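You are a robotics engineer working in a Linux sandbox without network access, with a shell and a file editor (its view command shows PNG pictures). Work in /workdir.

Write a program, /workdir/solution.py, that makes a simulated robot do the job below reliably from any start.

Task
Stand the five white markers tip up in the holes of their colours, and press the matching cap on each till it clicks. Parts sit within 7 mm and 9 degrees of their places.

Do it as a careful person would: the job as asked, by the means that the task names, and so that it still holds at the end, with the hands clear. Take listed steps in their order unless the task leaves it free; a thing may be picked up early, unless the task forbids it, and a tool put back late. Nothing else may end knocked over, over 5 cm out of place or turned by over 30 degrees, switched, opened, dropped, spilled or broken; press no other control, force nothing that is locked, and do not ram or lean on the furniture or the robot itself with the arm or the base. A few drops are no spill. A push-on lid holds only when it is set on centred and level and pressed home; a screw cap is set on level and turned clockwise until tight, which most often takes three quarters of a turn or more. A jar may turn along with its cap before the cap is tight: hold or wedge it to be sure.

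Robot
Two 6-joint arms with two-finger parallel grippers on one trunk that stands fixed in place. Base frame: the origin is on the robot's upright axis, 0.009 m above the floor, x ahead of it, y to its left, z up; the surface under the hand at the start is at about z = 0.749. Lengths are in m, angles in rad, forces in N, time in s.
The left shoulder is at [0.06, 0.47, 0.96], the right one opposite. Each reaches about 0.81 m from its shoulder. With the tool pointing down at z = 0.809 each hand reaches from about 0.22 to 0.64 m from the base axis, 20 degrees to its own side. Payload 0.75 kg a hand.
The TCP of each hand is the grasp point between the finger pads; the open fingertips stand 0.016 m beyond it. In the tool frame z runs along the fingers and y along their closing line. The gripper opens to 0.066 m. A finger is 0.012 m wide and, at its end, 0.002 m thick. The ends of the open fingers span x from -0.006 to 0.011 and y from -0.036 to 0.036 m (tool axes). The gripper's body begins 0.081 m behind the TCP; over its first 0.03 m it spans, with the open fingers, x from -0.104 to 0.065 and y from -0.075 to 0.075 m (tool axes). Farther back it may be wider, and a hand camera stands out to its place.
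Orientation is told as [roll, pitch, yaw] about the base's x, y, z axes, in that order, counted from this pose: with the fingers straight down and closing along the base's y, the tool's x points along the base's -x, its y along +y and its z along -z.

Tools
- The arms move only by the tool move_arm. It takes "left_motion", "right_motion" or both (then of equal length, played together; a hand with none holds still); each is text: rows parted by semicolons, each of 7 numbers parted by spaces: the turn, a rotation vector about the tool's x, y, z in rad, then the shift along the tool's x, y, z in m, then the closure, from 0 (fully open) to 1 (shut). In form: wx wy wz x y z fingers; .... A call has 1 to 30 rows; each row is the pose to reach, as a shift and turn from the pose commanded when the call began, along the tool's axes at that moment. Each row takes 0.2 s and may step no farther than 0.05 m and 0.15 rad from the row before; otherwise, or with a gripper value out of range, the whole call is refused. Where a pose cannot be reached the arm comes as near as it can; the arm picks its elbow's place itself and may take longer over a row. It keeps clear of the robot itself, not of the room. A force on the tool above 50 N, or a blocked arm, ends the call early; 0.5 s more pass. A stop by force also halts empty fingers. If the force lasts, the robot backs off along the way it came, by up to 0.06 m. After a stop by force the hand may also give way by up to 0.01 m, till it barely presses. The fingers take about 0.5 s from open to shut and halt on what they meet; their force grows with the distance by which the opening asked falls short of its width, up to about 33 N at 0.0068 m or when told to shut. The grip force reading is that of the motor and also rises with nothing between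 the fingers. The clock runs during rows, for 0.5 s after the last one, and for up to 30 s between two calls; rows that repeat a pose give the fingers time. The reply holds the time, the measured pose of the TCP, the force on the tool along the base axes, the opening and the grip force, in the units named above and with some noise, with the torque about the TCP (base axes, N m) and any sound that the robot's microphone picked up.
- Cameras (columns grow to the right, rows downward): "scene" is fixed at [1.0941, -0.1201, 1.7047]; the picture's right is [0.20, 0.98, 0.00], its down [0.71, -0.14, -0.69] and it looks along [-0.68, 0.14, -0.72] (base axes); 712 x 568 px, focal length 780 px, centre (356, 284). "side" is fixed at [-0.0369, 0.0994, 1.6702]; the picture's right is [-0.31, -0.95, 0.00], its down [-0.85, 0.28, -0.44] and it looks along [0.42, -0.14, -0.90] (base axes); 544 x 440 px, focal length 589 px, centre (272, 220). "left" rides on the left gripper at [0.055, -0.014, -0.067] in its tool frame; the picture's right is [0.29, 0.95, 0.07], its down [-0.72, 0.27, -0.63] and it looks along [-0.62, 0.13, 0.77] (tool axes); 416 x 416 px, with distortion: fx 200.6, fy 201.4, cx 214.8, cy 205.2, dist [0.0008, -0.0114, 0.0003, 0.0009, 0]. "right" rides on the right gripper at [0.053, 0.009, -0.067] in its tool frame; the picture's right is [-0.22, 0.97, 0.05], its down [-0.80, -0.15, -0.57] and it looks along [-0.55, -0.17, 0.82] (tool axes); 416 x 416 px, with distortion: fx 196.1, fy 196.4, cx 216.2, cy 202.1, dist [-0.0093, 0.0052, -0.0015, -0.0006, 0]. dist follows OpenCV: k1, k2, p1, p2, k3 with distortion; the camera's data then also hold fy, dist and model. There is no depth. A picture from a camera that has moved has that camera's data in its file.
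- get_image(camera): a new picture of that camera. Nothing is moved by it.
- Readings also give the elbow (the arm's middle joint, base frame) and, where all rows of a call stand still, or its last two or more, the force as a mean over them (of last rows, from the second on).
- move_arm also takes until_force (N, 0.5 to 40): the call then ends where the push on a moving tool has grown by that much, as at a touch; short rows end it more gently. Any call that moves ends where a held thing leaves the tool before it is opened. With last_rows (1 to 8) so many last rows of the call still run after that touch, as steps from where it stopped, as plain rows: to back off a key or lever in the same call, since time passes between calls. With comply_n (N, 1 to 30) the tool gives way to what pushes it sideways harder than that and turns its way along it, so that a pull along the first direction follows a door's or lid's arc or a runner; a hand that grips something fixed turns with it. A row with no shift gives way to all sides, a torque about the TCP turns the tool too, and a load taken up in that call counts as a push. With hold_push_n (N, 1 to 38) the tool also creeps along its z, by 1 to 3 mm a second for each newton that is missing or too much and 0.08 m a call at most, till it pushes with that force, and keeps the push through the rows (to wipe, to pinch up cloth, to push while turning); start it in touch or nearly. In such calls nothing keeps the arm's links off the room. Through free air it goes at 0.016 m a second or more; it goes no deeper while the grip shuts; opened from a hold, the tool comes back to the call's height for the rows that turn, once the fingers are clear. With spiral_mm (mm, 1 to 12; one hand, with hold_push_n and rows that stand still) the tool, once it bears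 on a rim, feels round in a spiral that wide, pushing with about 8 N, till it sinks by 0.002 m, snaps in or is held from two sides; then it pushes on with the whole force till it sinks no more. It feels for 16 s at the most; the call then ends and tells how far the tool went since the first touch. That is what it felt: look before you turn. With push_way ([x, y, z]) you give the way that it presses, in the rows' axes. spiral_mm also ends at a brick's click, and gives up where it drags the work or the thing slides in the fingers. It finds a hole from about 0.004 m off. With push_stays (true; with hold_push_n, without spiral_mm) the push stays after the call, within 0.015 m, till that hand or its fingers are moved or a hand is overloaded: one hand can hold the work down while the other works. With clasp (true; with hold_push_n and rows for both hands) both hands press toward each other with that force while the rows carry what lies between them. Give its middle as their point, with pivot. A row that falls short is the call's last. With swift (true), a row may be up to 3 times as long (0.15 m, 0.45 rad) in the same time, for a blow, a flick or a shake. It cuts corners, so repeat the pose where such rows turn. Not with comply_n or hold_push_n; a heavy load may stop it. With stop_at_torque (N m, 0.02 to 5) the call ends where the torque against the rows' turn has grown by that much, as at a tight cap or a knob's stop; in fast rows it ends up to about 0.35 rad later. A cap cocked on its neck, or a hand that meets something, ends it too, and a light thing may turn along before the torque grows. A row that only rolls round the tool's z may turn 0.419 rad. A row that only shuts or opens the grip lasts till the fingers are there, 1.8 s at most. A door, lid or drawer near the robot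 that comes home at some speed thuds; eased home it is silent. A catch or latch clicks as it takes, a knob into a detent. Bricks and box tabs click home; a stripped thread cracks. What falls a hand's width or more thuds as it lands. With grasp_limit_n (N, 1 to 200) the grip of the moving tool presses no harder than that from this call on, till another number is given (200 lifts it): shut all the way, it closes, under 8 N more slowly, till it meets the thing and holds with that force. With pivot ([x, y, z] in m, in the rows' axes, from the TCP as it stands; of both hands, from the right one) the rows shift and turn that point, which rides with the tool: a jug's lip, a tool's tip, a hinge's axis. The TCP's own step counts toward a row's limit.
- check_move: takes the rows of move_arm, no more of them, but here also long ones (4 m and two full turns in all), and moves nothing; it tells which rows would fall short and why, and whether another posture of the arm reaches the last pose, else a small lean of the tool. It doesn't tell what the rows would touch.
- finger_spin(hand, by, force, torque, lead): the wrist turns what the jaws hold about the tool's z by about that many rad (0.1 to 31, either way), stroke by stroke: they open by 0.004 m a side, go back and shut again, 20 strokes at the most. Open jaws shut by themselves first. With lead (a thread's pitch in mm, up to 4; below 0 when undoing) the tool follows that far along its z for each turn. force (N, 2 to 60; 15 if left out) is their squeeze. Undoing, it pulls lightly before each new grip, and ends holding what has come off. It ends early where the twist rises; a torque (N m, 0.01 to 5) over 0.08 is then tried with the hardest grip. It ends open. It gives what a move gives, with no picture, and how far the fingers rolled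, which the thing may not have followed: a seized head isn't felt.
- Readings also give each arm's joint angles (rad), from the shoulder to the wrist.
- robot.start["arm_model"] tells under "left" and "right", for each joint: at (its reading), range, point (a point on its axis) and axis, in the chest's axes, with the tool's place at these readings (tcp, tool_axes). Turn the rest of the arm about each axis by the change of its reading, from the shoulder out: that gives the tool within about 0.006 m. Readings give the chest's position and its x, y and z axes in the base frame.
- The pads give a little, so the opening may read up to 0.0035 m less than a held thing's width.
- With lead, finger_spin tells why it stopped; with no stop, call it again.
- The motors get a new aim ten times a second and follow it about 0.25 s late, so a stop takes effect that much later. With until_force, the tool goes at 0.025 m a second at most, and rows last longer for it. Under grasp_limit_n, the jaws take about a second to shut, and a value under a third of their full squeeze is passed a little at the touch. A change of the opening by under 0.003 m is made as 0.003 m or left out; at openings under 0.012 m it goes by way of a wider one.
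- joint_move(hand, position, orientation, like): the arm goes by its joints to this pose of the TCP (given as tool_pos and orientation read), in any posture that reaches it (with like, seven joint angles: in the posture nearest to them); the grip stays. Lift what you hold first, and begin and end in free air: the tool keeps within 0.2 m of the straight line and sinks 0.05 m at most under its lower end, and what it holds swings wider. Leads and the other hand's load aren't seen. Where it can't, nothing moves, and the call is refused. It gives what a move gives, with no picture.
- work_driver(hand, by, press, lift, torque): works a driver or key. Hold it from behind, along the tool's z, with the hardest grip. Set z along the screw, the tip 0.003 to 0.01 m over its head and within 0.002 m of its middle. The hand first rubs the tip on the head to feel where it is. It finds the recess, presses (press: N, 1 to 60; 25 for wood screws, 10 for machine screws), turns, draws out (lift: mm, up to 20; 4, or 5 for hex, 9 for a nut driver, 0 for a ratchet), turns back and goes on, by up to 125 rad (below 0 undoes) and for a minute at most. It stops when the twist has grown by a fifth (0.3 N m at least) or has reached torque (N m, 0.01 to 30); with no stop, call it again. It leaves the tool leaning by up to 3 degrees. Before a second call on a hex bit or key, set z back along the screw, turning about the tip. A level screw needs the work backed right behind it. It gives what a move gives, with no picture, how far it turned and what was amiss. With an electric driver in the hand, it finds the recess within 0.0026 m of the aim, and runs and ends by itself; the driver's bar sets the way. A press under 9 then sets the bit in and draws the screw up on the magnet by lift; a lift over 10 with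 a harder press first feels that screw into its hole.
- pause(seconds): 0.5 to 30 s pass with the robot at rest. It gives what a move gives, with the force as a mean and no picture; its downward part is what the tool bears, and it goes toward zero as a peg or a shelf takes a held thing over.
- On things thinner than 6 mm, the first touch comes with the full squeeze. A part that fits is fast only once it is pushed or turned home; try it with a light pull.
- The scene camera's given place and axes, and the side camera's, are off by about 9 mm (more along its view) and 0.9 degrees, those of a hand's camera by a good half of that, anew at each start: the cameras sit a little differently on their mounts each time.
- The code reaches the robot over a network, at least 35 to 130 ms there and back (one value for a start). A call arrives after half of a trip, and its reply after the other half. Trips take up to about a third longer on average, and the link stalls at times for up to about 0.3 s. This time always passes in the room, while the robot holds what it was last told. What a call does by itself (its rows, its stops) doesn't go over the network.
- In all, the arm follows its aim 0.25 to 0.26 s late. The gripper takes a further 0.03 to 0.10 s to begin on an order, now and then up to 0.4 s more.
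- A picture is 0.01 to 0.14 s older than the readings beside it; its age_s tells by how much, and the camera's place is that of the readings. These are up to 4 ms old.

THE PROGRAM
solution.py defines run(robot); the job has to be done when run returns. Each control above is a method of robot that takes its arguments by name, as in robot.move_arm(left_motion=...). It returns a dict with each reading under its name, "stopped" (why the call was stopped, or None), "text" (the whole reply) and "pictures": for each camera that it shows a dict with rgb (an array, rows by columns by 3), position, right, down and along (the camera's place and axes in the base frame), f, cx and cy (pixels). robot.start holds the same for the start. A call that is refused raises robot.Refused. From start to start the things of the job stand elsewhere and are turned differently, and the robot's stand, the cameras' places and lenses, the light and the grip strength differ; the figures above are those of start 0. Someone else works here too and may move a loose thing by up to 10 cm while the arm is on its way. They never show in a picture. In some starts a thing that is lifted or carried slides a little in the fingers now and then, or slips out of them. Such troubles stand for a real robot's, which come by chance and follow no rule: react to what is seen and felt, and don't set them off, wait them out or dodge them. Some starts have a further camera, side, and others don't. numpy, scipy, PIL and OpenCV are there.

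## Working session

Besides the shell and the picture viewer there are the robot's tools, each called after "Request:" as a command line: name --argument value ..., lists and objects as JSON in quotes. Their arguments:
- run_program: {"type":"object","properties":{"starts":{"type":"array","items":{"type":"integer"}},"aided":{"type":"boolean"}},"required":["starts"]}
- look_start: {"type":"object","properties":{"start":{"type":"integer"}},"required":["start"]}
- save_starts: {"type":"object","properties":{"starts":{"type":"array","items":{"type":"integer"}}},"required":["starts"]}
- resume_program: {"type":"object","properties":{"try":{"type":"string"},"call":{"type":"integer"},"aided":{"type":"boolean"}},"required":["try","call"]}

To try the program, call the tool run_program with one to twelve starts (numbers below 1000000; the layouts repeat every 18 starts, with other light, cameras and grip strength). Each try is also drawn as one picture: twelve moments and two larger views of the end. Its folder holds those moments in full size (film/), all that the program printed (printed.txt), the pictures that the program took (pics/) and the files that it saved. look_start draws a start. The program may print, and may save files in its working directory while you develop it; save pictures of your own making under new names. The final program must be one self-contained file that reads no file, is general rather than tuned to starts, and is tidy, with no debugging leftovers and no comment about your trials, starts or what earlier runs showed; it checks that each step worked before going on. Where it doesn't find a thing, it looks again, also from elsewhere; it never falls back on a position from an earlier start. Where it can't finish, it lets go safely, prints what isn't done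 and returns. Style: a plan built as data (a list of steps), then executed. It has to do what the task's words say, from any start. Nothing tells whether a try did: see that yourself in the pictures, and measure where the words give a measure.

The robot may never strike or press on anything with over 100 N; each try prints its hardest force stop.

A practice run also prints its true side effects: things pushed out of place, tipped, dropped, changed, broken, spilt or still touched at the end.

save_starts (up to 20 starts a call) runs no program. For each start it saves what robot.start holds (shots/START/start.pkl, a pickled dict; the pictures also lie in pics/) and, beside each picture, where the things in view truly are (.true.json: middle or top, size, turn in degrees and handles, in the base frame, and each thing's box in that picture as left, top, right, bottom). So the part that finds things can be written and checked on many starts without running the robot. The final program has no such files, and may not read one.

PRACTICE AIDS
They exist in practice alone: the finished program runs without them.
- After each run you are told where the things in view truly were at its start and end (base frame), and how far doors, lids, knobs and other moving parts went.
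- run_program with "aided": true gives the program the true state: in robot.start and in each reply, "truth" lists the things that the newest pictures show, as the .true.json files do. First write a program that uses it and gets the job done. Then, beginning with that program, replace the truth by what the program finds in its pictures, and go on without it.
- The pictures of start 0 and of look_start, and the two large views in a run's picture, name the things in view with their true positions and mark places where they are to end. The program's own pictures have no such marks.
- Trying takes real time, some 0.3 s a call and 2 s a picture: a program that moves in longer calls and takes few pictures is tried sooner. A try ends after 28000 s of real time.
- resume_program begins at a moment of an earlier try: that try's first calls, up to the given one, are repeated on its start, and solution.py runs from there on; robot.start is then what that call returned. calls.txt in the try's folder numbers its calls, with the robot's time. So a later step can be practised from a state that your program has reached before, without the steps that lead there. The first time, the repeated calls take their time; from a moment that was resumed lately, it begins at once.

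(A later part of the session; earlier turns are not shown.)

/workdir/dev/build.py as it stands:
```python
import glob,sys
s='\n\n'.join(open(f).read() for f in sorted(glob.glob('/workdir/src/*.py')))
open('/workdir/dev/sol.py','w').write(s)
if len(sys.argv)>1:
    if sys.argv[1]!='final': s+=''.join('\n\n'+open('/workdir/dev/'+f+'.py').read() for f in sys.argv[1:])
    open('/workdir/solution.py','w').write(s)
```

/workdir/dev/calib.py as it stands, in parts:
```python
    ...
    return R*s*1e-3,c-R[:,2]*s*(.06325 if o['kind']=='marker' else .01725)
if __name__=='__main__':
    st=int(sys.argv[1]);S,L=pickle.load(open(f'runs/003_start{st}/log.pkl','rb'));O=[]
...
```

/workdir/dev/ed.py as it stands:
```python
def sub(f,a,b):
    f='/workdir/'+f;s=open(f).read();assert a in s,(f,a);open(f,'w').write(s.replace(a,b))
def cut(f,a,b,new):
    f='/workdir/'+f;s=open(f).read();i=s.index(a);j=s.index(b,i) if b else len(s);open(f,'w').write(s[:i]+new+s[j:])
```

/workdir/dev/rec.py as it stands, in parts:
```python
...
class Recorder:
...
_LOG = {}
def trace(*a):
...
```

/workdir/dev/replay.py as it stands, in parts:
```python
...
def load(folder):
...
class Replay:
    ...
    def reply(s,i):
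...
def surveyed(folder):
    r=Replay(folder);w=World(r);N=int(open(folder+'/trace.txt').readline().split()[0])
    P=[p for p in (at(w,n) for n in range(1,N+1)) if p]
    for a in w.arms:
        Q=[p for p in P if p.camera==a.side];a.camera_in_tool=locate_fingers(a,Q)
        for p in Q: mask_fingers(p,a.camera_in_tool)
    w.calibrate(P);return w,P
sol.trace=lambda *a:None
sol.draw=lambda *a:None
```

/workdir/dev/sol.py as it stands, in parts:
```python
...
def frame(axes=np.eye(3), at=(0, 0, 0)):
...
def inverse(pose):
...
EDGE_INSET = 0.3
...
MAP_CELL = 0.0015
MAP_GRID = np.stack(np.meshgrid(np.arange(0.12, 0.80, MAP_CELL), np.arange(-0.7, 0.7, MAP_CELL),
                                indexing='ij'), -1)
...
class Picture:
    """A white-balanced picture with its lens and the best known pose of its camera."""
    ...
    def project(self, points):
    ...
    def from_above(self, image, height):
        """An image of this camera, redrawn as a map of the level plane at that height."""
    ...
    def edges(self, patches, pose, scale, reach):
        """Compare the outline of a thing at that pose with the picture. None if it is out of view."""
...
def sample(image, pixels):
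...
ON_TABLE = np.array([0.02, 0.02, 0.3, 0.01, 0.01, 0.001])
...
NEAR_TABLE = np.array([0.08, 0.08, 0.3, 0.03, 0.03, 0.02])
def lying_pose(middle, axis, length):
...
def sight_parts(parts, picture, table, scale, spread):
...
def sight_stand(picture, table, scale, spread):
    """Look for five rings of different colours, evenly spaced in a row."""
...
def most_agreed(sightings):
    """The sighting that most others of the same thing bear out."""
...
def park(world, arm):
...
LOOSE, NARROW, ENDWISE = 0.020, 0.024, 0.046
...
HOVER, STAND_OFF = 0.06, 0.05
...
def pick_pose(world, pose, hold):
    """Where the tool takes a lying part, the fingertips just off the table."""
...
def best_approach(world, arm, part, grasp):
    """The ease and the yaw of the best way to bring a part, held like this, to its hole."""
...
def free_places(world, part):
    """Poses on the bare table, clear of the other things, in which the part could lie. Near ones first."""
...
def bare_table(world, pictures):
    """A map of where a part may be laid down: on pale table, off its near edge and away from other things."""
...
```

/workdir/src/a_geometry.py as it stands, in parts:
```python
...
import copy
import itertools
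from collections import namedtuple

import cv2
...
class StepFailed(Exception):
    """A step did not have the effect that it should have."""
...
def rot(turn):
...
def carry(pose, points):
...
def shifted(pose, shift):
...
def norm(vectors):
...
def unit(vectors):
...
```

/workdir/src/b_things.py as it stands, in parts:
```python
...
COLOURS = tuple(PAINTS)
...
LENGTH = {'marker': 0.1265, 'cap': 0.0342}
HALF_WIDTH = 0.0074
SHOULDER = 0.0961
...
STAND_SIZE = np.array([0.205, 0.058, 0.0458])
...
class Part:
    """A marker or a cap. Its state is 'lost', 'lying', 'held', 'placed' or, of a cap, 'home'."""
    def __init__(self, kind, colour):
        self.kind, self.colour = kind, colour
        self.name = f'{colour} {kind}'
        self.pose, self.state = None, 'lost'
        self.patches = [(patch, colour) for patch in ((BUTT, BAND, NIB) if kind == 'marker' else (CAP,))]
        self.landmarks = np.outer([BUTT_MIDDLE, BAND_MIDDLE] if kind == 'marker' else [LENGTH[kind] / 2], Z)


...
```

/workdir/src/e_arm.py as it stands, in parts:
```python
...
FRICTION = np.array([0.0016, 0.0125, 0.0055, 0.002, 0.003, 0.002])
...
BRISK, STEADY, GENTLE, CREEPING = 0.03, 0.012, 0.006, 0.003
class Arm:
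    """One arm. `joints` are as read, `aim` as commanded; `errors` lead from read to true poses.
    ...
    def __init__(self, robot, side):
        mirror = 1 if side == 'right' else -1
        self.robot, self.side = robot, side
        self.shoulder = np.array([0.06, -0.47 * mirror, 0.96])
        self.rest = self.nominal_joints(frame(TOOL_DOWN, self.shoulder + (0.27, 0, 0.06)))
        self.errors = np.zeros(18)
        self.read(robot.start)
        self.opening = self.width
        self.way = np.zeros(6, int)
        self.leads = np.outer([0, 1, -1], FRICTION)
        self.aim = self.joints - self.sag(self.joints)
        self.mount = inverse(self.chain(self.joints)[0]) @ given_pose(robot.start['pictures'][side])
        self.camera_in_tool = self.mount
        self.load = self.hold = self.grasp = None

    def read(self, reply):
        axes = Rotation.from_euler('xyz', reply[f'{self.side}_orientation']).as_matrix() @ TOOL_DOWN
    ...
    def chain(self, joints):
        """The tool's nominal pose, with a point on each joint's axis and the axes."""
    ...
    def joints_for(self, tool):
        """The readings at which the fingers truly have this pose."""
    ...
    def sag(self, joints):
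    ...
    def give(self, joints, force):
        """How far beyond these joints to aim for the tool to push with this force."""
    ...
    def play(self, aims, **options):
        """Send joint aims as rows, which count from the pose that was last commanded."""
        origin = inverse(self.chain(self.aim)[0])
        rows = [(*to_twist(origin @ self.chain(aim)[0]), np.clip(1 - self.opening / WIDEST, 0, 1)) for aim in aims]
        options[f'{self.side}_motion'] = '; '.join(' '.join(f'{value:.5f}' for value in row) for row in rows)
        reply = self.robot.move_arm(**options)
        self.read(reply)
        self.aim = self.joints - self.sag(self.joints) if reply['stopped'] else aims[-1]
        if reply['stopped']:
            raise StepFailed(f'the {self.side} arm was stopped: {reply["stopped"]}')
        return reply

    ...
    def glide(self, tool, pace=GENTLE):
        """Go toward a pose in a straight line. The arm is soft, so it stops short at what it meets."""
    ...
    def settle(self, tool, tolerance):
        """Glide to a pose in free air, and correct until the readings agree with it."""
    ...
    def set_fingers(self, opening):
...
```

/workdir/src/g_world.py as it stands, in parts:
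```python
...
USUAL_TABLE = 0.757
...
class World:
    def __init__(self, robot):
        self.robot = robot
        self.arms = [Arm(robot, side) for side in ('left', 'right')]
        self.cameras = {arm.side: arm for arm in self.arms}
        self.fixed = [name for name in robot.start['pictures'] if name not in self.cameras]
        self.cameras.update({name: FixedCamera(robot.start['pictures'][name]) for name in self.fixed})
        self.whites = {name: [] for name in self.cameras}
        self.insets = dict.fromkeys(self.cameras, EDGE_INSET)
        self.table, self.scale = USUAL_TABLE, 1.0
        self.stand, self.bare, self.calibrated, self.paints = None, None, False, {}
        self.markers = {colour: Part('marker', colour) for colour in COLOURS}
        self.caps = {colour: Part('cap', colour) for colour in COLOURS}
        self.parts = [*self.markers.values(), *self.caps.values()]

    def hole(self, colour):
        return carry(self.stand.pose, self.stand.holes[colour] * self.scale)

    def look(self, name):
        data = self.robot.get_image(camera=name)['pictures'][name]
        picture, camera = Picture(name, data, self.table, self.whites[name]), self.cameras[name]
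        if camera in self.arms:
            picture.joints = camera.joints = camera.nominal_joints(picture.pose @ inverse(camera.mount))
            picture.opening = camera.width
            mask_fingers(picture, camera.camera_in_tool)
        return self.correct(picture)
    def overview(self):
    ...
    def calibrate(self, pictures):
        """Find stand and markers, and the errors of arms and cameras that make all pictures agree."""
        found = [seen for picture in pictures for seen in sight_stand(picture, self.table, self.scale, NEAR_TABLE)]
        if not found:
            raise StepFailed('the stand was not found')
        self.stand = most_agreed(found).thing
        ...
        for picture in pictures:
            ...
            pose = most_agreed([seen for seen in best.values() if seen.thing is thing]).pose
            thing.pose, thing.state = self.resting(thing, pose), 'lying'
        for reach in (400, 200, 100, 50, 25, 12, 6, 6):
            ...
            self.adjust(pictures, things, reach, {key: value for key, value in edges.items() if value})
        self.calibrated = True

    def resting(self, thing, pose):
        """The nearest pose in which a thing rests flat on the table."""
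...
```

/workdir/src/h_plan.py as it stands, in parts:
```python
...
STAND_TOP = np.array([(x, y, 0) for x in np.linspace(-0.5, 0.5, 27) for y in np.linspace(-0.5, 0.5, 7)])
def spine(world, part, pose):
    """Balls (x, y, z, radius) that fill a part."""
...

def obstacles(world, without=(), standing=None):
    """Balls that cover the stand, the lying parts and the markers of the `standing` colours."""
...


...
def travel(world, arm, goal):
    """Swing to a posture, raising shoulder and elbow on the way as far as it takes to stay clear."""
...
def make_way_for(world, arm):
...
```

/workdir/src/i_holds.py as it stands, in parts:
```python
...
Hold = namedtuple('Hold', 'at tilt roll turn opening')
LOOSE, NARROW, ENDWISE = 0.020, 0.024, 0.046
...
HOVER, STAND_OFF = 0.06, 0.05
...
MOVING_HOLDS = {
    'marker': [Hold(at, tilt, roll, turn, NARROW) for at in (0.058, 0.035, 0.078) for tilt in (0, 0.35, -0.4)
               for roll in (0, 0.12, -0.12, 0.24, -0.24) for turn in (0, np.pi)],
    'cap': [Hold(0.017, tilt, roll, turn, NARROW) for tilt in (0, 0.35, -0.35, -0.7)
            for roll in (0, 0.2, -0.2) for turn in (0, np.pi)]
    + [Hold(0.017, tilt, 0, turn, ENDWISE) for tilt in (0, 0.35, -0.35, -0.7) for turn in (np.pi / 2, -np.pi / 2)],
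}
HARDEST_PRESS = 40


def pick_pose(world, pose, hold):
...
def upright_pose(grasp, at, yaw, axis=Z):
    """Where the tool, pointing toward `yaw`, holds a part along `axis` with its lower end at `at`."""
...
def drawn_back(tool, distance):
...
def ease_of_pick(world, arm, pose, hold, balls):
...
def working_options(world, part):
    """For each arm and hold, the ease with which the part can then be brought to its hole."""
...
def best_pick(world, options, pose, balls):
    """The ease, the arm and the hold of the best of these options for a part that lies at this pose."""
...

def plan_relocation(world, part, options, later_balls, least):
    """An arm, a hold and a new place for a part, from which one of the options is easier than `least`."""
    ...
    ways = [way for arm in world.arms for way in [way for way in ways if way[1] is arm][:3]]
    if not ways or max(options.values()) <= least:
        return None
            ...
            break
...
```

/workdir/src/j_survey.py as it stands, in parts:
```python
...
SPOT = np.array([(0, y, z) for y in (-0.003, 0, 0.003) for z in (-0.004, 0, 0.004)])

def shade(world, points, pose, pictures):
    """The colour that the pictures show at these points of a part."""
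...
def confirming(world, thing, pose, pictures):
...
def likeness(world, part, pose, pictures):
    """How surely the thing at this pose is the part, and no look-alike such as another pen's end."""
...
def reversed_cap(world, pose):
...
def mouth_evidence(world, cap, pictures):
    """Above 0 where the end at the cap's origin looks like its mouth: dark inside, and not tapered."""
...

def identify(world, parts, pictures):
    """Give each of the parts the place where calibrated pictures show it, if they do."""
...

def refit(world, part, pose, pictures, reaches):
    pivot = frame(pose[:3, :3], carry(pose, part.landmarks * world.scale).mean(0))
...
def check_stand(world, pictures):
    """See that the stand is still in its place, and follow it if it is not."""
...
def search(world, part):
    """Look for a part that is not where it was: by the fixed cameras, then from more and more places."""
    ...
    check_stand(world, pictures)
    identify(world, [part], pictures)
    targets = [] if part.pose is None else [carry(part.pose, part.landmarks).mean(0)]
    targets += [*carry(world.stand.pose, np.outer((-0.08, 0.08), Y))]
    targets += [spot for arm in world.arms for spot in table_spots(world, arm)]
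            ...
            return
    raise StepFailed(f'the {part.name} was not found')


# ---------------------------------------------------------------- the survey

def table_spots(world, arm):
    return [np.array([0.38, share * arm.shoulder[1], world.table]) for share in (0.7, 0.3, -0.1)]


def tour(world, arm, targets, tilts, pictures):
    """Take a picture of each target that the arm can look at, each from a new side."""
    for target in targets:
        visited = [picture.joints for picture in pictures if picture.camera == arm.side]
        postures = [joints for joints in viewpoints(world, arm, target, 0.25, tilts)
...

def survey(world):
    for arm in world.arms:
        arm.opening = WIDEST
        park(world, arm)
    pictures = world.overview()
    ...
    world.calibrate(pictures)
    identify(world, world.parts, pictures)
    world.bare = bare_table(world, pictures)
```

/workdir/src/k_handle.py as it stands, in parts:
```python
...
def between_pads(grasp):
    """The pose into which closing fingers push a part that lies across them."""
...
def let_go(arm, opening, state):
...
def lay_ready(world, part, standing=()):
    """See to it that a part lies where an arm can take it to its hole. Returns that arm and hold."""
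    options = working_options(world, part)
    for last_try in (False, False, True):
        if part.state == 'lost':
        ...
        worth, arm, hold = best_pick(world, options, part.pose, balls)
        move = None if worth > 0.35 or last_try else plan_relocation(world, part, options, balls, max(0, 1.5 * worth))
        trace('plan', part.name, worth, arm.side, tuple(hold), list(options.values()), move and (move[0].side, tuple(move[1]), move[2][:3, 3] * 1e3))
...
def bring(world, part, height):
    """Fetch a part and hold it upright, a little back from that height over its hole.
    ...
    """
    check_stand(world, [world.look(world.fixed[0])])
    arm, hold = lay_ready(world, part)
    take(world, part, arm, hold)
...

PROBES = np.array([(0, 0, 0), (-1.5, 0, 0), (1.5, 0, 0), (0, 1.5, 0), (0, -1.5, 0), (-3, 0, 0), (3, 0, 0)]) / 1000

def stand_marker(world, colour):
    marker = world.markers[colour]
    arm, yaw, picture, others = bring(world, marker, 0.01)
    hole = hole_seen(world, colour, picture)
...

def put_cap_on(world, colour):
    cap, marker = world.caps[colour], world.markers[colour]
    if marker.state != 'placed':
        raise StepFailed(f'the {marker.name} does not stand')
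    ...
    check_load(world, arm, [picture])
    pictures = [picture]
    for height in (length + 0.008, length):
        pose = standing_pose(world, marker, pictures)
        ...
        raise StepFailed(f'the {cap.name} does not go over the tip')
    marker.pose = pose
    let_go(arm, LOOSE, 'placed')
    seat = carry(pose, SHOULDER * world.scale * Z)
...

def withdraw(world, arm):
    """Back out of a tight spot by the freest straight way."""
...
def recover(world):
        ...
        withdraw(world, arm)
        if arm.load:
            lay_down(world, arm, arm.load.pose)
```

```bash
cd /workdir/dev && cat > e1.py <<'E'
from ed import *
# ---- survey: whereabouts / identify / keep_track
cut('src/j_survey.py','def identify(','def refit(','''def whereabouts(world, parts, pictures):
    """The poses of those of the parts that calibrated pictures show lying."""
    sightings = [seen for picture in pictures for seen in sight_parts(parts, picture, world.table, world.scale, ON_TABLE)]
    found = {}
    for part in parts:
        places = []
        for seen in sorted((seen for seen in sightings if seen.thing is part), key=lambda seen: -seen.quality):
            if all(norm(carry(seen.pose, part.landmarks) - carry(pose, part.landmarks)).max() > 0.008 for pose in places):
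                places.append(seen.pose)
        places = [refit(world, part, pose, pictures, (3, 2, 2)) for pose in places[:6]]
        scores = [likeness(world, part, pose, pictures) for pose in places]
        trace('identify', part.name, scores)
        if max(scores, default=0) > 0.55:
            found[part] = places[np.argmax(scores)]
    return found


def identify(world, parts, pictures):
    """Note where these lost parts lie, and which way round, as far as the pictures show it."""
    for part, pose in whereabouts(world, parts, pictures).items():
        part.pose, part.state = pose, 'lying'
        views = confirming(world, part, pose, pictures)
        world.paints.setdefault(part.colour, shade(world, part.landmarks[:, None] + SPOT, pose, views))
        if part.kind == 'cap' and mouth_evidence(world, part, views) < 0:
            part.pose = reversed_cap(world, pose)


''')
cut('src/j_survey.py','    identify(world, [part], pictures)\n    targets = []','    targets += [*carry','''    part.pose, part.state = whereabouts(world, [part], pictures).get(part, part.pose), 'lost'
    targets = [] if part.pose is None else [carry(part.pose, part.landmarks).mean(0)]
''')
sub('src/j_survey.py','''    raise StepFailed(f'the {part.name} was not found')
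''','''    raise StepFailed(f'the {part.name} was not found')


def keep_track(world):
    """Look over the table, and go to see any part that seems to lie somewhere else by now."""
    pictures = world.overview()
    check_stand(world, pictures)
    unseen = [part for part in world.parts if part.state == 'lying' and not confirming(world, part, part.pose, pictures)]
    for part, pose in whereabouts(world, unseen, pictures).items():
        trace('moved', part.name, (middle(part, pose) - middle(part, part.pose)) * 1e3)
        if 0.01 < norm(middle(part, pose) - middle(part, part.pose)) < 0.15:
            search(world, part)
''')
sub('src/j_survey.py','carry(part.pose, part.landmarks).mean(0)]','middle(part, part.pose)]')
sub('src/j_survey.py','def shade(','''def middle(part, pose):
    return carry(pose, LENGTH[part.kind] / 2 * Z)


def shade(''')
sub('src/j_survey.py','''    identify(world, world.parts, pictures)
''','''    for parts in (world.markers, world.caps):
        identify(world, parts.values(), pictures)
''')
sub('src/j_survey.py','''def survey(world):
''','''def survey(world):
    """Look over the table with both hands, to calibrate the robot and to find all things."""
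    world.forget()
''')
cut('src/g_world.py','        self.insets = dict','    def hole','''        self.markers = {colour: Part('marker', colour) for colour in COLOURS}
        self.caps = {colour: Part('cap', colour) for colour in COLOURS}
        self.parts = [*self.markers.values(), *self.caps.values()]
        self.forget()

    def forget(self):
        """Go back to what is known without a survey."""
        self.insets = dict.fromkeys(self.cameras, EDGE_INSET)
        self.table, self.scale = USUAL_TABLE, 1.0
        self.stand, self.bare, self.calibrated, self.paints = None, None, False, {}
        for camera in self.cameras.values():
            camera.errors = np.zeros(len(camera.spread))

''')
sub('src/g_world.py',"thing.pose, thing.state = self.resting(thing, pose), 'lying'","thing.pose = self.resting(thing, pose)")
sub('src/g_world.py','''        self.calibrated = True
''','''        for arm in self.arms:
            agreeing = [picture for (picture, thing), value in edges.items()
                        if picture.camera == arm.side and thing is self.stand and value and value.match > 0.6]
            trace('calibrated', arm.side, len(agreeing), self.table * 1e3, self.scale)
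            if len(agreeing) < 4:
                raise StepFailed(f"the {arm.side} hand's pictures of the stand do not agree")
        self.calibrated = True
''')
# ---- arm hears clicks
sub('src/e_arm.py',"        self.load = self.hold = self.grasp = None\n","        self.load = self.hold = self.grasp = None\n        self.clicks = 0\n")
sub('src/e_arm.py',"        self.read(reply)\n        self.aim = self.joints - self.sag(self.joints) if","        self.read(reply)\n        self.clicks += bool(re.search(r'heard.*(click|snap)', reply['text']))\n        trace_heard(reply)\n        self.aim = self.joints - self.sag(self.joints) if")
sub('src/a_geometry.py',"import itertools\nfrom collections import namedtuple","import itertools\nimport re\nfrom collections import Counter, namedtuple")
sub('src/b_things.py',"self.pose, self.state = None, 'lost'","self.pose, self.state, self.approach = None, 'lost', None")
# ---- holds
sub('src/i_holds.py','''    'marker': [Hold(at, tilt, roll, turn, NARROW) for at in (0.058, 0.035, 0.078) for tilt in (0, 0.35, -0.4)
               for roll in (0, 0.12, -0.12, 0.24, -0.24) for turn in (0, np.pi)],''','''    'marker': [Hold(at, tilt, roll, turn, NARROW if abs(roll) < 0.3 else LOOSE)
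               for at in (0.058, 0.035, 0.078) for tilt in (0, 0.35, -0.4)
               for roll in (0, 0.12, -0.12, 0.24, -0.24, 0.42, -0.42) for turn in (0, np.pi)],''')
cut('src/i_holds.py','def plan_relocation','    if not ways or','''def ways_to_move(world, part, balls):
    """The best few ways in which each arm can lift a part just to move it, with the ease of each."""
    ways = [(ease_of_pick(world, arm, part.pose, hold, balls) * (1 - 2 * abs(hold.roll) - 0.2 * abs(hold.tilt))
             * (1 - 0.2 * abs(np.sin(hold.turn))), arm, hold) for arm in world.arms for hold in MOVING_HOLDS[part.kind]]
    ways = sorted((way for way in ways if way[0] > 0), key=lambda way: -way[0])
    return [way for arm in world.arms for way in [way for way in ways if way[1] is arm][:3]]


def plan_relocation(world, part, options, later_balls, least):
    """An arm, a hold and a new place for a part, from which one of the options is easier than `least`."""
    balls = obstacles(world, [part])
    ways = ways_to_move(world, part, balls)
''')
# ---- handling
sub('src/k_handle.py',"    check_stand(world, [world.look(world.fixed[0])])\n    arm, hold = lay_ready","    arm, hold = lay_ready")
sub('src/k_handle.py',"    options = working_options(world, part)\n    for last_try","    keep_track(world)\n    options = working_options(world, part)\n    for last_try")
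cut('src/k_handle.py','PROBES = ','    arm, yaw, picture, others = bring(world, marker','''PROBES = np.array([(0, 0, 0), (-1, 0, 0), (1, 0, 0), (0, 1.5, 0), (0, -1.5, 0), (-2, 0, 0), (2, 0, 0),
                   (-3.5, 0, 0), (3.5, 0, 0)]) / 1000


def keep_in_reach(world, part):
    """Move a part away from the stand if the standing markers would bar the hands from it."""
    if part.state == 'lost':
        search(world, part)
    balls = np.vstack([obstacles(world, world.parts), pillars(world, COLOURS)])
    ways = [best_pick(world, working_options(world, part), part.pose, balls)]
    if ways[0][0] < EASY and max(way[0] for way in ways + ways_to_move(world, part, balls)) < EASY:
        lay_ready(world, part, COLOURS)


def stand_marker(world, marker):
    colour = marker.colour
''')
sub('src/k_handle.py','worth > 0.35 or','worth > EASY or')
sub('src/i_holds.py','HARDEST_PRESS = 40\n','HARDEST_PRESS = 40\nEASY = 0.35\n')
cut('src/h_plan.py','def obstacles','def gap','''def pillars(world, colours):
    """Balls that cover the markers of these colours as they stand in their holes, with their caps."""
    return np.array([(*world.hole(colour) + height * Z, 0.008 + 0.04 * height)
                     for colour in colours for height in np.linspace(0.01, 0.09, 9)]).reshape(-1, 4)


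def obstacles(world, without=(), standing=()):
    """Balls that cover the stand, the parts, and the markers of the `standing` colours as if they stood."""
    if not world.calibrated:
        return np.array([[0.45, 0, world.table, 0]])
    top = carry(world.stand.pose, STAND_TOP * STAND_SIZE * world.scale)
    lying = [spine(world, part, part.pose) for part in world.parts if part.state == 'lying' and part not in without]
    colours = [colour for colour, marker in world.markers.items()
               if marker not in without and (marker.state == 'placed' or colour in standing)]
    return np.vstack([np.c_[top, np.zeros(len(top))], *lying, pillars(world, colours)])


''')
sub('src/k_handle.py','''def put_cap_on(world, colour):
    cap, marker = world.caps[colour], world.markers[colour]
''','''def put_cap_on(world, cap):
    """Lower a cap over the tip of its marker and let it slide down. The open fingers stay round it."""
    marker = world.markers[cap.colour]
''')
cut('src/k_handle.py',"    marker.pose = pose\n    let_go(arm, LOOSE, 'placed')",'def withdraw','''    marker.pose, cap.pose, cap.approach = pose, arm.tool @ arm.grasp, (arm, arm.grasp, yaw)
    let_go(arm, LOOSE, 'home' if arm.clicks > clicks else 'placed')
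    if cap.state == 'home':
        arm.glide(drawn_back(arm.tool, STAND_OFF), STEADY)


def coloured(world, marker, picture, low, high):
    """Whether all is of a standing marker's colour between these heights above its shoulder."""
    axis = carry(marker.pose, np.outer(SHOULDER + np.linspace(low, high, 5), Z) * world.scale)
    toward = unit((picture.eye - axis[0]) * (1, 1, 0))
    points = np.vstack([axis + HALF_WIDTH * toward + side * np.cross(Z, toward) for side in (-0.003, 0, 0.003)])
    trace('coloured', low, np.mean(sample(picture.labels, picture.project(points)) == COLOURS.index(marker.colour) + 1))
    return np.mean(sample(picture.labels, picture.project(points)) == COLOURS.index(marker.colour) + 1) > 0.7


def press_down(arm):
    """Push straight down, harder and harder, until it clicks. Returns whether it did."""
    start, clicks, correction = arm.tool, arm.clicks, np.zeros(6)
    arm.way = np.sign(arm.joints_for(shifted(start, -0.005 * Z)) - arm.joints).astype(int)
    for force in range(4, HARDEST_PRESS + 1, 4):
        sunk = start[2, 3] - arm.tool[2, 3]
        if arm.clicks > clicks or norm(arm.force) > HARDEST_PRESS or sunk > 0.012:
            break
        goal = arm.joints_for(shifted(start, -sunk * Z))
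        correction += 0.6 * (goal - arm.joints)
        arm.play([goal - arm.sag(goal) + arm.way * FRICTION + arm.give(goal, -force * Z) + correction] * 2)
        trace('press', force, (arm.tool[:3, 3] - start[:3, 3]) * 1e3, arm.force)
    arm.glide(arm.tool)
    return arm.clicks > clicks


def press_cap(world, cap):
    """Pinch and release a cap until it has dropped past the step in the marker's neck, then press it home."""
    if cap.state != 'placed':
        raise StepFailed(f'the {cap.name} is not on its marker')
    marker, (arm, grasp, yaw) = world.markers[cap.colour], cap.approach
    tool = upright_pose(grasp, carry(marker.pose, (SHOULDER * world.scale + 0.002) * Z), yaw)
    if norm(tool[:3, 3] - arm.tool[:3, 3]) > 0.025:
        make_way_for(world, arm)
        arm.opening = LOOSE
        travel(world, arm, arm.joints_for(drawn_back(tool, STAND_OFF)))
    for nudge in 2 * PROBES[:7]:
        arm.settle(shifted(tool, rot(yaw * Z) @ nudge), 0.0015)
        picture = world.look(arm.side)
        if not coloured(world, marker, picture, 0.023, 0.032):
            cap.state = 'lost'
            raise StepFailed(f'the {cap.name} has come off')
        arm.set_fingers(0)
        if coloured(world, marker, picture, 0.005, 0.008) and press_down(arm):
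            cap.state = 'home'
        arm.set_fingers(LOOSE)
        if cap.state == 'home':
            arm.glide(drawn_back(arm.tool, STAND_OFF), STEADY)
            return
    raise StepFailed(f'the {cap.name} does not click')


''')
sub('src/k_handle.py',"    pictures = [picture]\n    for height in","    pictures, clicks = [picture], arm.clicks\n    for height in")
open('/workdir/src/l_run.py','w').write('''# ---------------------------------------------------------------- the plan

Step = namedtuple('Step', 'stage task action parts states')
MOST_TRIES = 6


def clear_hands(world):
    make_way_for(world, None)


def build_plan(world):
    """The job as a list of steps. One with `states` is done for as long as its part is in one of them."""
    plan = [Step(0, 'survey the table', survey, (), ())]
    plan += [Step(1, f'keep the {part.name} within reach', keep_in_reach, (part,), ()) for part in world.parts]
    plan += [Step(2, f'stand the {marker.name} in its hole', stand_marker, (marker,), ('placed',))
             for marker in world.markers.values()]
    for cap in world.caps.values():
        plan += [Step(3, f'put the {cap.name} on', put_cap_on, (cap,), ('placed', 'home')),
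                 Step(3, f'press the {cap.name} till it clicks', press_cap, (cap,), ('home',))]
    return plan + [Step(4, 'take the hands clear', clear_hands, (), ())]


def attempt(world, task, action, *parts):
    try:
        action(world, *parts)
    except (StepFailed, world.robot.Refused) as trouble:
        print(f'Trying to {task}: {trouble}.')
        trace('FAILED', task, trouble)
        return False
    return True


def execute(world, plan):
    """Work through the stages. A step that fails twice waits for the rest of its stage. Returns what is left."""
    tries, passed = Counter(), set()
    while True:
        left = [step for step in plan if (step.parts[0].state not in step.states if step.states else step not in passed)]
        due = [step for step in left if tries[step] < MOST_TRIES and (world.calibrated or step.action in (survey, clear_hands))]
        if not due:
            return left
        step = min(due, key=lambda step: (step.stage, tries[step] // 2))
        tries[step] += 1
        trace('STEP', step.task)
        if attempt(world, step.task, step.action, *step.parts):
            passed.add(step)
        else:
            attempt(world, 'get the hands free', recover)


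def run(robot):
    world = World(robot)
    left = execute(world, build_plan(world))
    print('Not done: ' + '; '.join(step.task for step in left) + '.' if left else 'All five markers stand capped.')
''')
open('/workdir/dev/m1.py','w').write('''_run = run


def run(robot):
    _LOG['r'] = Recorder(robot)
    _run(_LOG['r'])
''')
open('/workdir/dev/rec.py','a').write('''

def trace_heard(reply):
    for l in reply['text'].split('\\n'):
        if 'heard' in l: trace('HEARD', l)
''')
sub('dev/replay.py',"sol.draw=lambda *a:None","sol.draw=lambda *a:None\nsol.trace_heard=lambda *a:None")
sub('dev/replay.py',"N=int(open(folder+'/trace.txt').readline().split()[0])","N=int(next(l for l in open(folder+'/trace.txt') if 'identify' in l).split()[0])")
E
python e1.py && python build.py && python -c "import sol" && python - <<'E'
import json
print(json.dumps(json.load(open('/workdir/shots/1/pics/000_scene.true.json')))[:1500])
E
ls /workdir/shots/1/pics; sed -n 1,25p t_find.py
```

```text
{"time_s": 0.0, "things": [{"name": "marker stand", "centre": [0.548, 0.132, 0.789], "size": [0.202, 0.057, 0.046], "yaw": 173.0, "tilt": 1, "foot_top_z": [0.765, 0.814], "box": [457, 332, 602, 479]}, {"name": "red brush marker", "centre": [0.371, 0.09, 0.772], "size": [0.015, 0.015, 0.125], "yaw": -3.0, "tilt": 90, "foot_top_z": [0.765, 0.78], "box": [368, 324, 438, 370]}, {"name": "orange brush marker", "centre": [0.469, 0.242, 0.772], "size": [0.015, 0.015, 0.125], "yaw": 103.0, "tilt": 90, "foot_top_z": [0.765, 0.78], "box": [491, 313, 572, 358]}, {"name": "green brush marker", "centre": [0.457, -0.024, 0.772], "size": [0.015, 0.015, 0.125], "yaw": 96.0, "tilt": 90, "foot_top_z": [0.765, 0.78], "box": [350, 400, 427, 464]}, {"name": "blue brush marker", "centre": [0.497, 0.046, 0.772], "size":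 [0.015, 0.015, 0.125], "yaw": -106.0, "tilt": 90, "foot_top_z": [0.765, 0.78], "box": [419, 380, 473, 458]}, {"name": "purple brush marker", "centre": [0.471, 0.333, 0.772], "size": [0.015, 0.015, 0.125], "yaw": 108.0, "tilt": 90, "foot_top_z": [0.765, 0.78], "box": [531, 288, 613, 326]}, {"name": "red marker cap", "centre": [0.356, -0.173, 0.772], "size": [0.015, 0.015, 0.034], "yaw": -147.0, "tilt": 90, "foot_top_z": [0.765, 0.78], "box": [228, 432, 258, 451]}, {"name": "orange marker cap", "centre": [0.36, 0.229, 0.772], "size": [0.015, 0.015, 0.034], "yaw": -41.0, "tilt": 90, "foot_top_z": [0.765, 0.78], "box": [462, 284, 474, 306]}, {"name": "green marker cap", "centre": [0.38,
000_left.json
000_left.png
000_left.true.json
000_right.json
000_right.png
000_right.true.json
000_scene.json
000_scene.png
000_scene.true.json
000_side.json
000_side.png
000_side.true.json
import sys; sys.path.insert(0,'/workdir/dev')
from sol import *
import pickle,json,glob,time
np.set_printoptions(precision=2,suppress=True,linewidth=200)
Q={};t0=time.time()
for i in range(60):
    s=pickle.load(open(f'/workdir/shots/{i}/start.pkl','rb'));th={}
    for f in glob.glob(f'/workdir/shots/{i}/pics/*.true.json'):
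        for t in json.load(open(f))['things']: th[t['name'].replace('brush marker','marker').replace('marker cap','cap').replace('marker stand','stand')]=t
    parts=[Part(k,c) for k in LENGTH for c in COLOURS];out=[]
    for p in parts:
        if th[p.name]['tilt']<80: print('tilt',i,th[p.name])
    for c in ('scene','side'):
        P=Picture(c,s['pictures'][c],.757);S=sight_parts(parts,P,.757,1,NEAR_TABLE)+sight_stand(P,.757,1,NEAR_TABLE);ok=set()
        for g in S:
            mid=carry(g.pose,Z*LENGTH.get(g.thing.kind,0)/2);t=th[g.thing.name];good=norm(mid[:2]-t['centre'][:2])<.06
            if good and g.thing.kind=='marker' and np.cos(heading(g.pose[:3,2])-np.radians(t['yaw']+90))<0: Q.setdefault('rev',[]).append(g.quality);continue
            Q.setdefault((g.thing.kind,bool(good)),[]).append(g.quality)
            if good: ok.add(g.thing.name)
            elif g.quality>.8: out.append(f'{c} F {g.thing.name} {g.quality:.2f} {mid[:2]}')
        m=[n for n in [p.name for p in parts]+['stand'] if n not in ok]
        if m and c=='scene': out.append(f'{c} miss {m}')
    if out: print(i,'; '.join(out))
for k,v in Q.items(): print(k,len(v),np.percentile(v,[0,5,25,50,95,100]))
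print(time.time()-t0)
```

```bash
cd /workdir/dev && cat > e2.py <<'E'
from ed import *
sub('src/e_arm.py',"self.clicks = 0","self.clicked = False")
sub('src/e_arm.py',"self.clicks += bool(","self.clicked |= bool(")
sub('src/k_handle.py',"    pictures, clicks = [picture], arm.clicks\n","    pictures, arm.clicked = [picture], False\n")
cut('src/k_handle.py',"    let_go(arm, LOOSE, 'home' if",'def coloured',"    let_go(arm, LOOSE, 'placed')\n\n\n")
cut('src/k_handle.py',"def press_down",'def withdraw','''def press_down(arm):
    """Push straight down, harder and harder, until it clicks."""
    start, correction = arm.tool, np.zeros(6)
    arm.way = np.sign(arm.joints_for(shifted(start, -0.005 * Z)) - arm.joints).astype(int)
    for force in range(4, HARDEST_PRESS + 1, 4):
        sunk = start[2, 3] - arm.tool[2, 3]
        if arm.clicked or norm(arm.force) > HARDEST_PRESS or sunk > 0.012:
            break
        goal = arm.joints_for(shifted(start, -sunk * Z))
        correction += 0.6 * (goal - arm.joints)
        arm.play([goal - arm.sag(goal) + arm.way * FRICTION + arm.give(goal, -force * Z) + correction] * 2)
        trace('press', force, (arm.tool[:3, 3] - start[:3, 3]) * 1e3, arm.force)
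    arm.glide(arm.tool)


def press_cap(world, cap):
    """Pinch and release a cap until it has dropped past the step in the marker's neck, then press it home."""
    marker, (arm, grasp, yaw) = world.markers[cap.colour], cap.approach
    tool = upright_pose(grasp, carry(marker.pose, (SHOULDER * world.scale + 0.002) * Z), yaw)
    if norm(tool[:3, 3] - arm.tool[:3, 3]) > 0.025:
        make_way_for(world, arm)
        arm.opening, arm.clicked = LOOSE, False
        travel(world, arm, arm.joints_for(drawn_back(tool, STAND_OFF)))
    for nudge in 2 * PROBES[:7]:
        arm.settle(shifted(tool, rot(yaw * Z) @ nudge), 0.0015)
        picture = world.look(arm.side)
        if not coloured(world, marker, picture, 0.023, 0.032):
            cap.state = 'lost'
            raise StepFailed(f'the {cap.name} has come off')
        arm.set_fingers(0)
        if coloured(world, marker, picture, 0.005, 0.008):
            break
        arm.set_fingers(LOOSE)
    else:
        arm.set_fingers(0)
    press_down(arm)
    cap.state = 'home' if arm.clicked else 'placed'
    arm.set_fingers(LOOSE)
    arm.glide(drawn_back(arm.tool, STAND_OFF), STEADY)
    if cap.state != 'home':
        raise StepFailed(f'the {cap.name} does not click')


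''')
sub('src/k_handle.py','''        if arm.load:
            lay_down(world, arm, arm.load.pose)
''','''        if arm.load:
            balls, level = obstacles(world), arm.hold._replace(roll=0)
            places = (pose for pose in itertools.chain([arm.load.pose], free_places(world, arm.load))
                      if ease_of_pick(world, arm, pose, level, balls) > EASY)
            lay_down(world, arm, next(places, arm.load.pose))
''')
cut('src/l_run.py','Step = ','def attempt','''Step = namedtuple('Step', 'stage task action parts due')
MOST_TRIES = 6
LOOSE_STATES = ('lost', 'lying')


def build_plan(world):
    """The job as a list of steps. A step is due once or, if it names states, whenever its part is in one."""
    plan = [Step(0, 'survey the table', survey, (), ())]
    plan += [Step(1, f'keep the {part.name} within reach', keep_in_reach, (part,), ()) for part in world.parts]
    plan += [Step(2, f'stand the {marker.name} in its hole', stand_marker, (marker,), LOOSE_STATES)
             for marker in world.markers.values()]
    for cap in world.caps.values():
        plan += [Step(3, f'put the {cap.name} on', put_cap_on, (cap,), LOOSE_STATES),
                 Step(3, f'press the {cap.name} till it clicks', press_cap, (cap,), ('placed',))]
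    return plan


''')
cut('src/l_run.py','def execute',None,'''def execute(world, plan):
    """Work through the stages in order. A step that fails twice waits for the rest of its stage."""
    tries, passed = Counter(), set()
    while due := [step for step in plan if tries[step] < MOST_TRIES and (world.calibrated or step.stage == 0)
                  and (step.parts[0].state in step.due if step.due else step not in passed)]:
        step = min(due, key=lambda step: (step.stage, tries[step] // 2))
        tries[step] += 1
        trace('STEP', step.task)
        if attempt(world, step.task, step.action, *step.parts):
            passed.add(step)
        elif not any(attempt(world, 'get the hands free', recover) for _ in range(3)):
            break


def clear_hand(world, arm):
    """Set down what the hand still holds, right below it, and bring the arm to rest."""
    if arm.load:
        balls = spine(world, arm.load, arm.tool @ arm.grasp)
        lift = (balls[:, 2] - balls[:, 3]).min() - world.table
        try:
            arm.glide(shifted(arm.tool, -lift * Z))
        finally:
            let_go(arm, NARROW, 'lost')
    withdraw(world, arm)
    park(world, arm)


def run(robot):
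    world = World(robot)
    execute(world, build_plan(world))
    for arm in world.arms:
        attempt(world, f'take the {arm.side} hand clear', clear_hand, arm)
    left = [part.name for part in world.parts if part.state != ('home' if part.kind == 'cap' else 'placed')]
    print(f'Not in place: {", ".join(left)}.' if left else 'All five markers stand in their holes, capped.')
''')
E
python e2.py && python build.py && cat > t_sim.py <<'E'
from replay import *
import json,time
class R:
    class Refused(Exception):pass
def make(i,rng,disturb=False):
    r=R();r.start=pickle.load(open(f'/workdir/shots/{i}/start.pkl','rb'));th={}
    for f in glob.glob(f'/workdir/shots/{i}/pics/*.true.json'):
        for t in json.load(open(f))['things']: th[t['name'].replace('brush marker','marker').replace('marker cap','cap').replace('marker stand','stand')]=t
    w=World(r);w.scale=th['stand']['size'][0]/.205;w.table=th['red marker']['centre'][2]-.0074
    P=[Picture(c,r.start['pictures'][c],w.table,[]) for c in w.fixed]
    S=most_agreed([s for p in P for s in sight_stand(p,w.table,w.scale,NEAR_TABLE)]);w.stand=S.thing
    w.stand.pose=w.resting(w.stand,frame(S.pose[:3,:3],th['stand']['centre']));w.calibrated=True
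    for p in w.parts:
        t=th[p.name];p.pose=lying_pose(np.r_[t['centre'][:2],w.table+.0074],rot(np.radians(t['yaw']+90+180*rng.integers(2))*Z)@X,LENGTH[p.kind]*w.scale);p.state='lying'
    w.bare=bare_table(w,P)
    for a in w.arms: a.errors=rng.normal(size=18)*a.spread*np.r_[[.4]*9,[.8]*9];a.joints=a.rest
    if disturb:
        for p in rng.choice(w.parts,2,replace=False):
            for _ in range(100):
                d=rng.uniform(.04,.1)*rot(rng.uniform(0,6.3)*Z)@X;T=shifted(p.pose,d);s=spine(w,p,T);o=obstacles(w,[p])
                if (norm(s[:,None,:2]-o[:,:2])-o[:,3]-.007).min()>.012 and s[:,0].min()>.24: p.pose=T;break
    return w
log=[]
def take(w,p,a,h):
    a.load,a.hold,p.state=None,h,'lying';a.width=.044
    travel(w,a,a.joints_for(shifted(pick_pose(w,p.pose,h),HOVER*Z)));g=inverse(pick_pose(w,p.pose,h))@p.pose
    a.load,p.state,a.width=p,'held',.014;a.grasp=g if h.opening==ENDWISE else between_pads(g)
def lay_down(w,a,pose):
    travel(w,a,a.joints_for(shifted(pick_pose(w,pose,a.hold._replace(roll=0)),HOVER*Z)))
    log.append(f'{a.load.name[0]}{a.load.kind[0]}>');a.load.pose,a.load.state,a.load=pose,'lying',None
def place(w,p):
    a,h=lay_ready(w,p);e=ease_of_pick(w,a,p.pose,h,obstacles(w,[p]));take(w,p,a,h);worth,yaw=best_approach(w,a,p,a.grasp)
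    travel(w,a,a.joints_for(drawn_back(upright_pose(a.grasp,w.hole(p.colour)+(.01 if p.kind=='marker' else .098)*Z,yaw),STAND_OFF)))
    if min(e,worth)<.3: log.append(f'{p.name[0]}{p.kind[0]}({e:.2f},{worth:.2f})')
    p.state='placed' if p.kind=='marker' else 'home';a.load=None
def swing(s,P): s.joints=P[-1]
def recover(w):
    for a in w.arms:
        if a.load: a.load.state,a.load='lying',None
Arm.swing=swing
sol.take,sol.lay_down,sol.stand_marker,sol.put_cap_on,sol.recover=take,lay_down,place,place,recover
sol.keep_track=sol.survey=lambda w:None
sol.print=lambda s:log.append('!'+s.split(': ')[1][:34]);sol.MOST_TRIES=3
if __name__=='__main__':
  for i in eval(sys.argv[1]):
    t=time.time();log.clear()
    try: w=make(i%60,np.random.default_rng(i),i>=60)
    except Exception as e: print(i,'nomake');continue
    execute(w,sol.build_plan(w))
    print(i,i%60%18,w.bare[::12,::12].sum(),' '.join(log),'LEFT '*any(p.state=='lying' for p in w.parts),'%.0fs'%(time.time()-t),flush=True)
E
(timeout 560 python t_sim.py "range(0,18)" > /tmp/s1.txt 2>&1 & timeout 560 python t_sim.py "range(18,36)" > /tmp/s2.txt 2>&1; wait); cat /tmp/s1.txt /tmp/s2.txt
```

```text
0 0 115 pc> om(1.00,0.30) gm(0.13,0.97) bm> rc> gc>  11s
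1 1 196 rm(1.00,0.08) gm> rc> bc>  9s
2 2 134 !no arm can take the green marker t !no arm can take the green marker t pm> gm> rc> gc> bc>  11s
3 3 162 om> gm> !no arm can take the purple marker  !no arm can take the purple marker  !no arm can take the purple marker  rc> bc> pc(1.00,0.23) LEFT  11s
4 4 200 rm> !no arm can take the orange marker  !no arm can take the orange marker  !no arm can take the purple marker  !no arm can take the purple marker  !no arm can take the orange marker  !no arm can take the purple marker  om> pm> rc> oc> bc> pc>  14s
5 5 156 pm> rc> pc>  8s
6 6 124 !no arm can take the red marker to  !no arm can take the red marker to  !no arm can take the red marker to  !no arm can take the red marker to  !no arm can take the red marker to  om> gm> !no arm can take the red marker to  rc> LEFT  12s
7 7 226 rm> pc>  7s
8 8 156 rm> om> pm> pc>  9s
9 9 151 pm> rc> bc> pc>  8s
10 10 101 !no arm can take the orange marker  !no arm can take the orange marker  pm> oc> !no arm can take the orange marker  !no arm can take the orange marker  !no arm can take the orange marker  !no arm can take the green marker t !no arm can take the green marker t !no arm can take the blue marker to !no arm can take the blue marker to !no arm can take the orange marker  !no arm can take the green marker t !no arm can take the blue marker to rc> bc> LEFT  14s
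11 11 80 !no arm can take the red marker to  !no arm can take the red marker to  !no arm can take the orange marker  !no arm can take the orange marker  !no arm can take the red marker to  !no arm can take the orange marker  oc> bc> LEFT  8s
12 12 203 !no arm can take the orange marker  !no arm can take the orange marker  gm> bm> om> rc> oc> gc> bc>  12s
13 13 157 bm> !no arm can take the red marker to  !no arm can take the red marker to  !no arm can take the green marker t !no arm can take the green marker t rm> rm> gm> rc> oc> bc> pc>  13s
14 14 190 bm> rm> om> gm> pm> rc> gc> bc> pc>  13s
15 15 71 !no arm can take the red marker to  !no arm can take the red marker to  !no arm can take the red marker to  LEFT  8s
16 16 155 pm> oc>  7s
17 17 245 rm> gm> rc> oc>  7s
18 0 138 pc> !no arm can take the green marker t !no arm can take the green marker t pm> !no arm can take the green marker t rc> oc> gc> LEFT  13s
19 1 163 rc> gc> bc>  9s
20 2 121 gm> rc> gc> bc>  8s
21 3 189 om(1.00,0.17) !no arm can take the green marker t !no arm can take the green marker t !no arm can take the purple marker  !no arm can take the purple marker  gm> !no arm can take the purple marker  rc> bc> pc> pc(1.00,0.23) LEFT  12s
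22 4 170 rm> !no arm can take the purple marker  !no arm can take the purple marker  !no arm can take the purple marker  om> om> bm> pm> rc> oc> bc> pc>  13s
23 5 208 pm> !no arm can take the red marker to  !no arm can take the red marker to  rm> rc> pc>  9s
24 nomake
25 7 249 rm> om> pc>  7s
26 8 122 rm> om> bm> pm> oc> pc>  9s
27 9 144 bc> pc>  8s
28 10 119 !no arm can take the orange marker  !no arm can take the orange marker  pm> oc> !no arm can take the orange marker  !no arm can take the orange marker  !no arm can take the orange marker  gm(0.99,0.09) !no arm can take the blue marker to !no arm can take the blue marker to om> om(1.00,0.18) !no arm can take the blue marker to rc> bc> pc> LEFT  15s
29 11 85 !no arm can take the red marker to  !no arm can take the red marker to  !no arm can take the orange marker  !no arm can take the orange marker  !no arm can take the blue marker to !no arm can take the blue marker to !no arm can take the red marker to  !no arm can take the orange marker  bm> oc> LEFT  10s
30 12 117 om> gm> bm> rc> gc> bc> pc>  8s
31 13 117 bm> !no arm can take the red marker to  !no arm can take the red marker to  !no arm can take the green marker t !no arm can take the green marker t !no arm can take the red marker to  !no arm can take the green marker t rc> oc> bc> LEFT  11s
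32 14 252 gm> bm> pm> rc> bc>  11s
33 15 107 !no arm can take the red marker to  !no arm can take the red marker to  om> gm> !no arm can take the red marker to  LEFT  9s
34 16 124 pm>  7s
35 17 167 !no arm can take the red marker to  !no arm can take the red marker to  pm> !no arm can take the red marker to  rc> oc> gc> LEFT  7s
```

```bash
cd /workdir/dev && cat > t_why.py <<'E'
from t_sim import *
ims=[]
for i in eval(sys.argv[1]):
    w=make(i%60,np.random.default_rng(i),i>=60)
    execute(w,[s for s in sol.build_plan(w) if s.stage<3 or len(sys.argv)>2])
    P=Picture('scene',w.robot.start['pictures']['scene'],w.table,[])
    im=np.clip(P.from_above(P.rgb,w.table)[...,::-1]*150,0,255).astype(np.uint8).copy();im[w.bare,1]=220
    px=lambda p:tuple(((np.array(p[:2])-MAP_GRID[0,0])/MAP_CELL)[::-1].astype(int).tolist())
    for b in obstacles(w): cv2.circle(im,px(b),max(1,int(b[3]/MAP_CELL)),(255,0,0),-1)
    for p in w.parts:
        if p.state=='lying' and (p.kind=='marker' or len(sys.argv)>2):
            cv2.arrowedLine(im,px(p.pose[:3,3]),px(carry(p.pose,LENGTH[p.kind]*Z)),(0,0,255),3)
            cv2.circle(im,px(w.hole(p.colour)),9,(0,0,255),2)
            print(i,p.name,np.array(list(working_options(w,p).values())),[(round(x[0],2),x[1].side[0]) for x in ways_to_move(w,p,obstacles(w,[p]))[::3]],len(list(free_places(w,p))))
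    cv2.putText(im,str(i),(140,30),0,1,(0,255,255),2);ims.append(cv2.resize(im[:400,130:-130],None,fx=.7,fy=.7,interpolation=cv2.INTER_AREA))
while len(ims)%3: ims.append(ims[0]*0)
cv2.imwrite('v.png',np.vstack([np.hstack(ims[i:i+3]) for i in range(0,len(ims),3)]))
E
rm -f v.png; python t_why.py "[3,6,10,11,15,18,28,31,35]"
```

```text
3 purple marker [-0.2 -0.1 -0.1 -0.7 -0.6 -0.5] [(0.82, 'l')] 110
6 red marker [ 1.   0.8  0.7 -0.7 -0.6 -0.5] [(0.22, 'l')] 2
10 orange marker [ 0.1  0.   0.  -0.7 -0.6 -0.5] [(0.11, 'l')] 8
10 green marker [-0.1 -0.1 -0.1 -0.7 -0.6 -0.5] [(1.0, 'l'), (1.0, 'r')] 0
10 blue marker [-0.1 -0.1 -0.1 -0.2 -0.1 -0.1] [(0.93, 'l'), (0.93, 'r')] 0
11 red marker [ 0.9  0.8  0.7 -0.7 -0.6 -0.5] [(0.36, 'l'), (1.0, 'r')] 0
11 orange marker [ 0.8  0.8  0.7 -0.7 -0.6 -0.5] [(1.0, 'r')] 0
15 red marker [ 1.   0.8  0.7 -0.1 -0.1 -0.1] [(1.0, 'r')] 0
18 green marker [0.9 0.8 0.7 0.7 0.6 0.5] [(1.0, 'l')] 44
28 blue marker [-0.1 -0.1 -0.1 -0.2 -0.1 -0.1] [(0.92, 'l'), (0.92, 'r')] 8
31 red marker [-0.7 -0.6 -0.5  1.   0.8  0.7] [(1.0, 'l')] 10
31 green marker [-0.7 -0.6 -0.5  0.6  0.6  0.5] [(1.0, 'l')] 8
35 red marker [ 0.4  0.4  0.3 -0.7 -0.6 -0.5] [(1.0, 'r')] 18
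```

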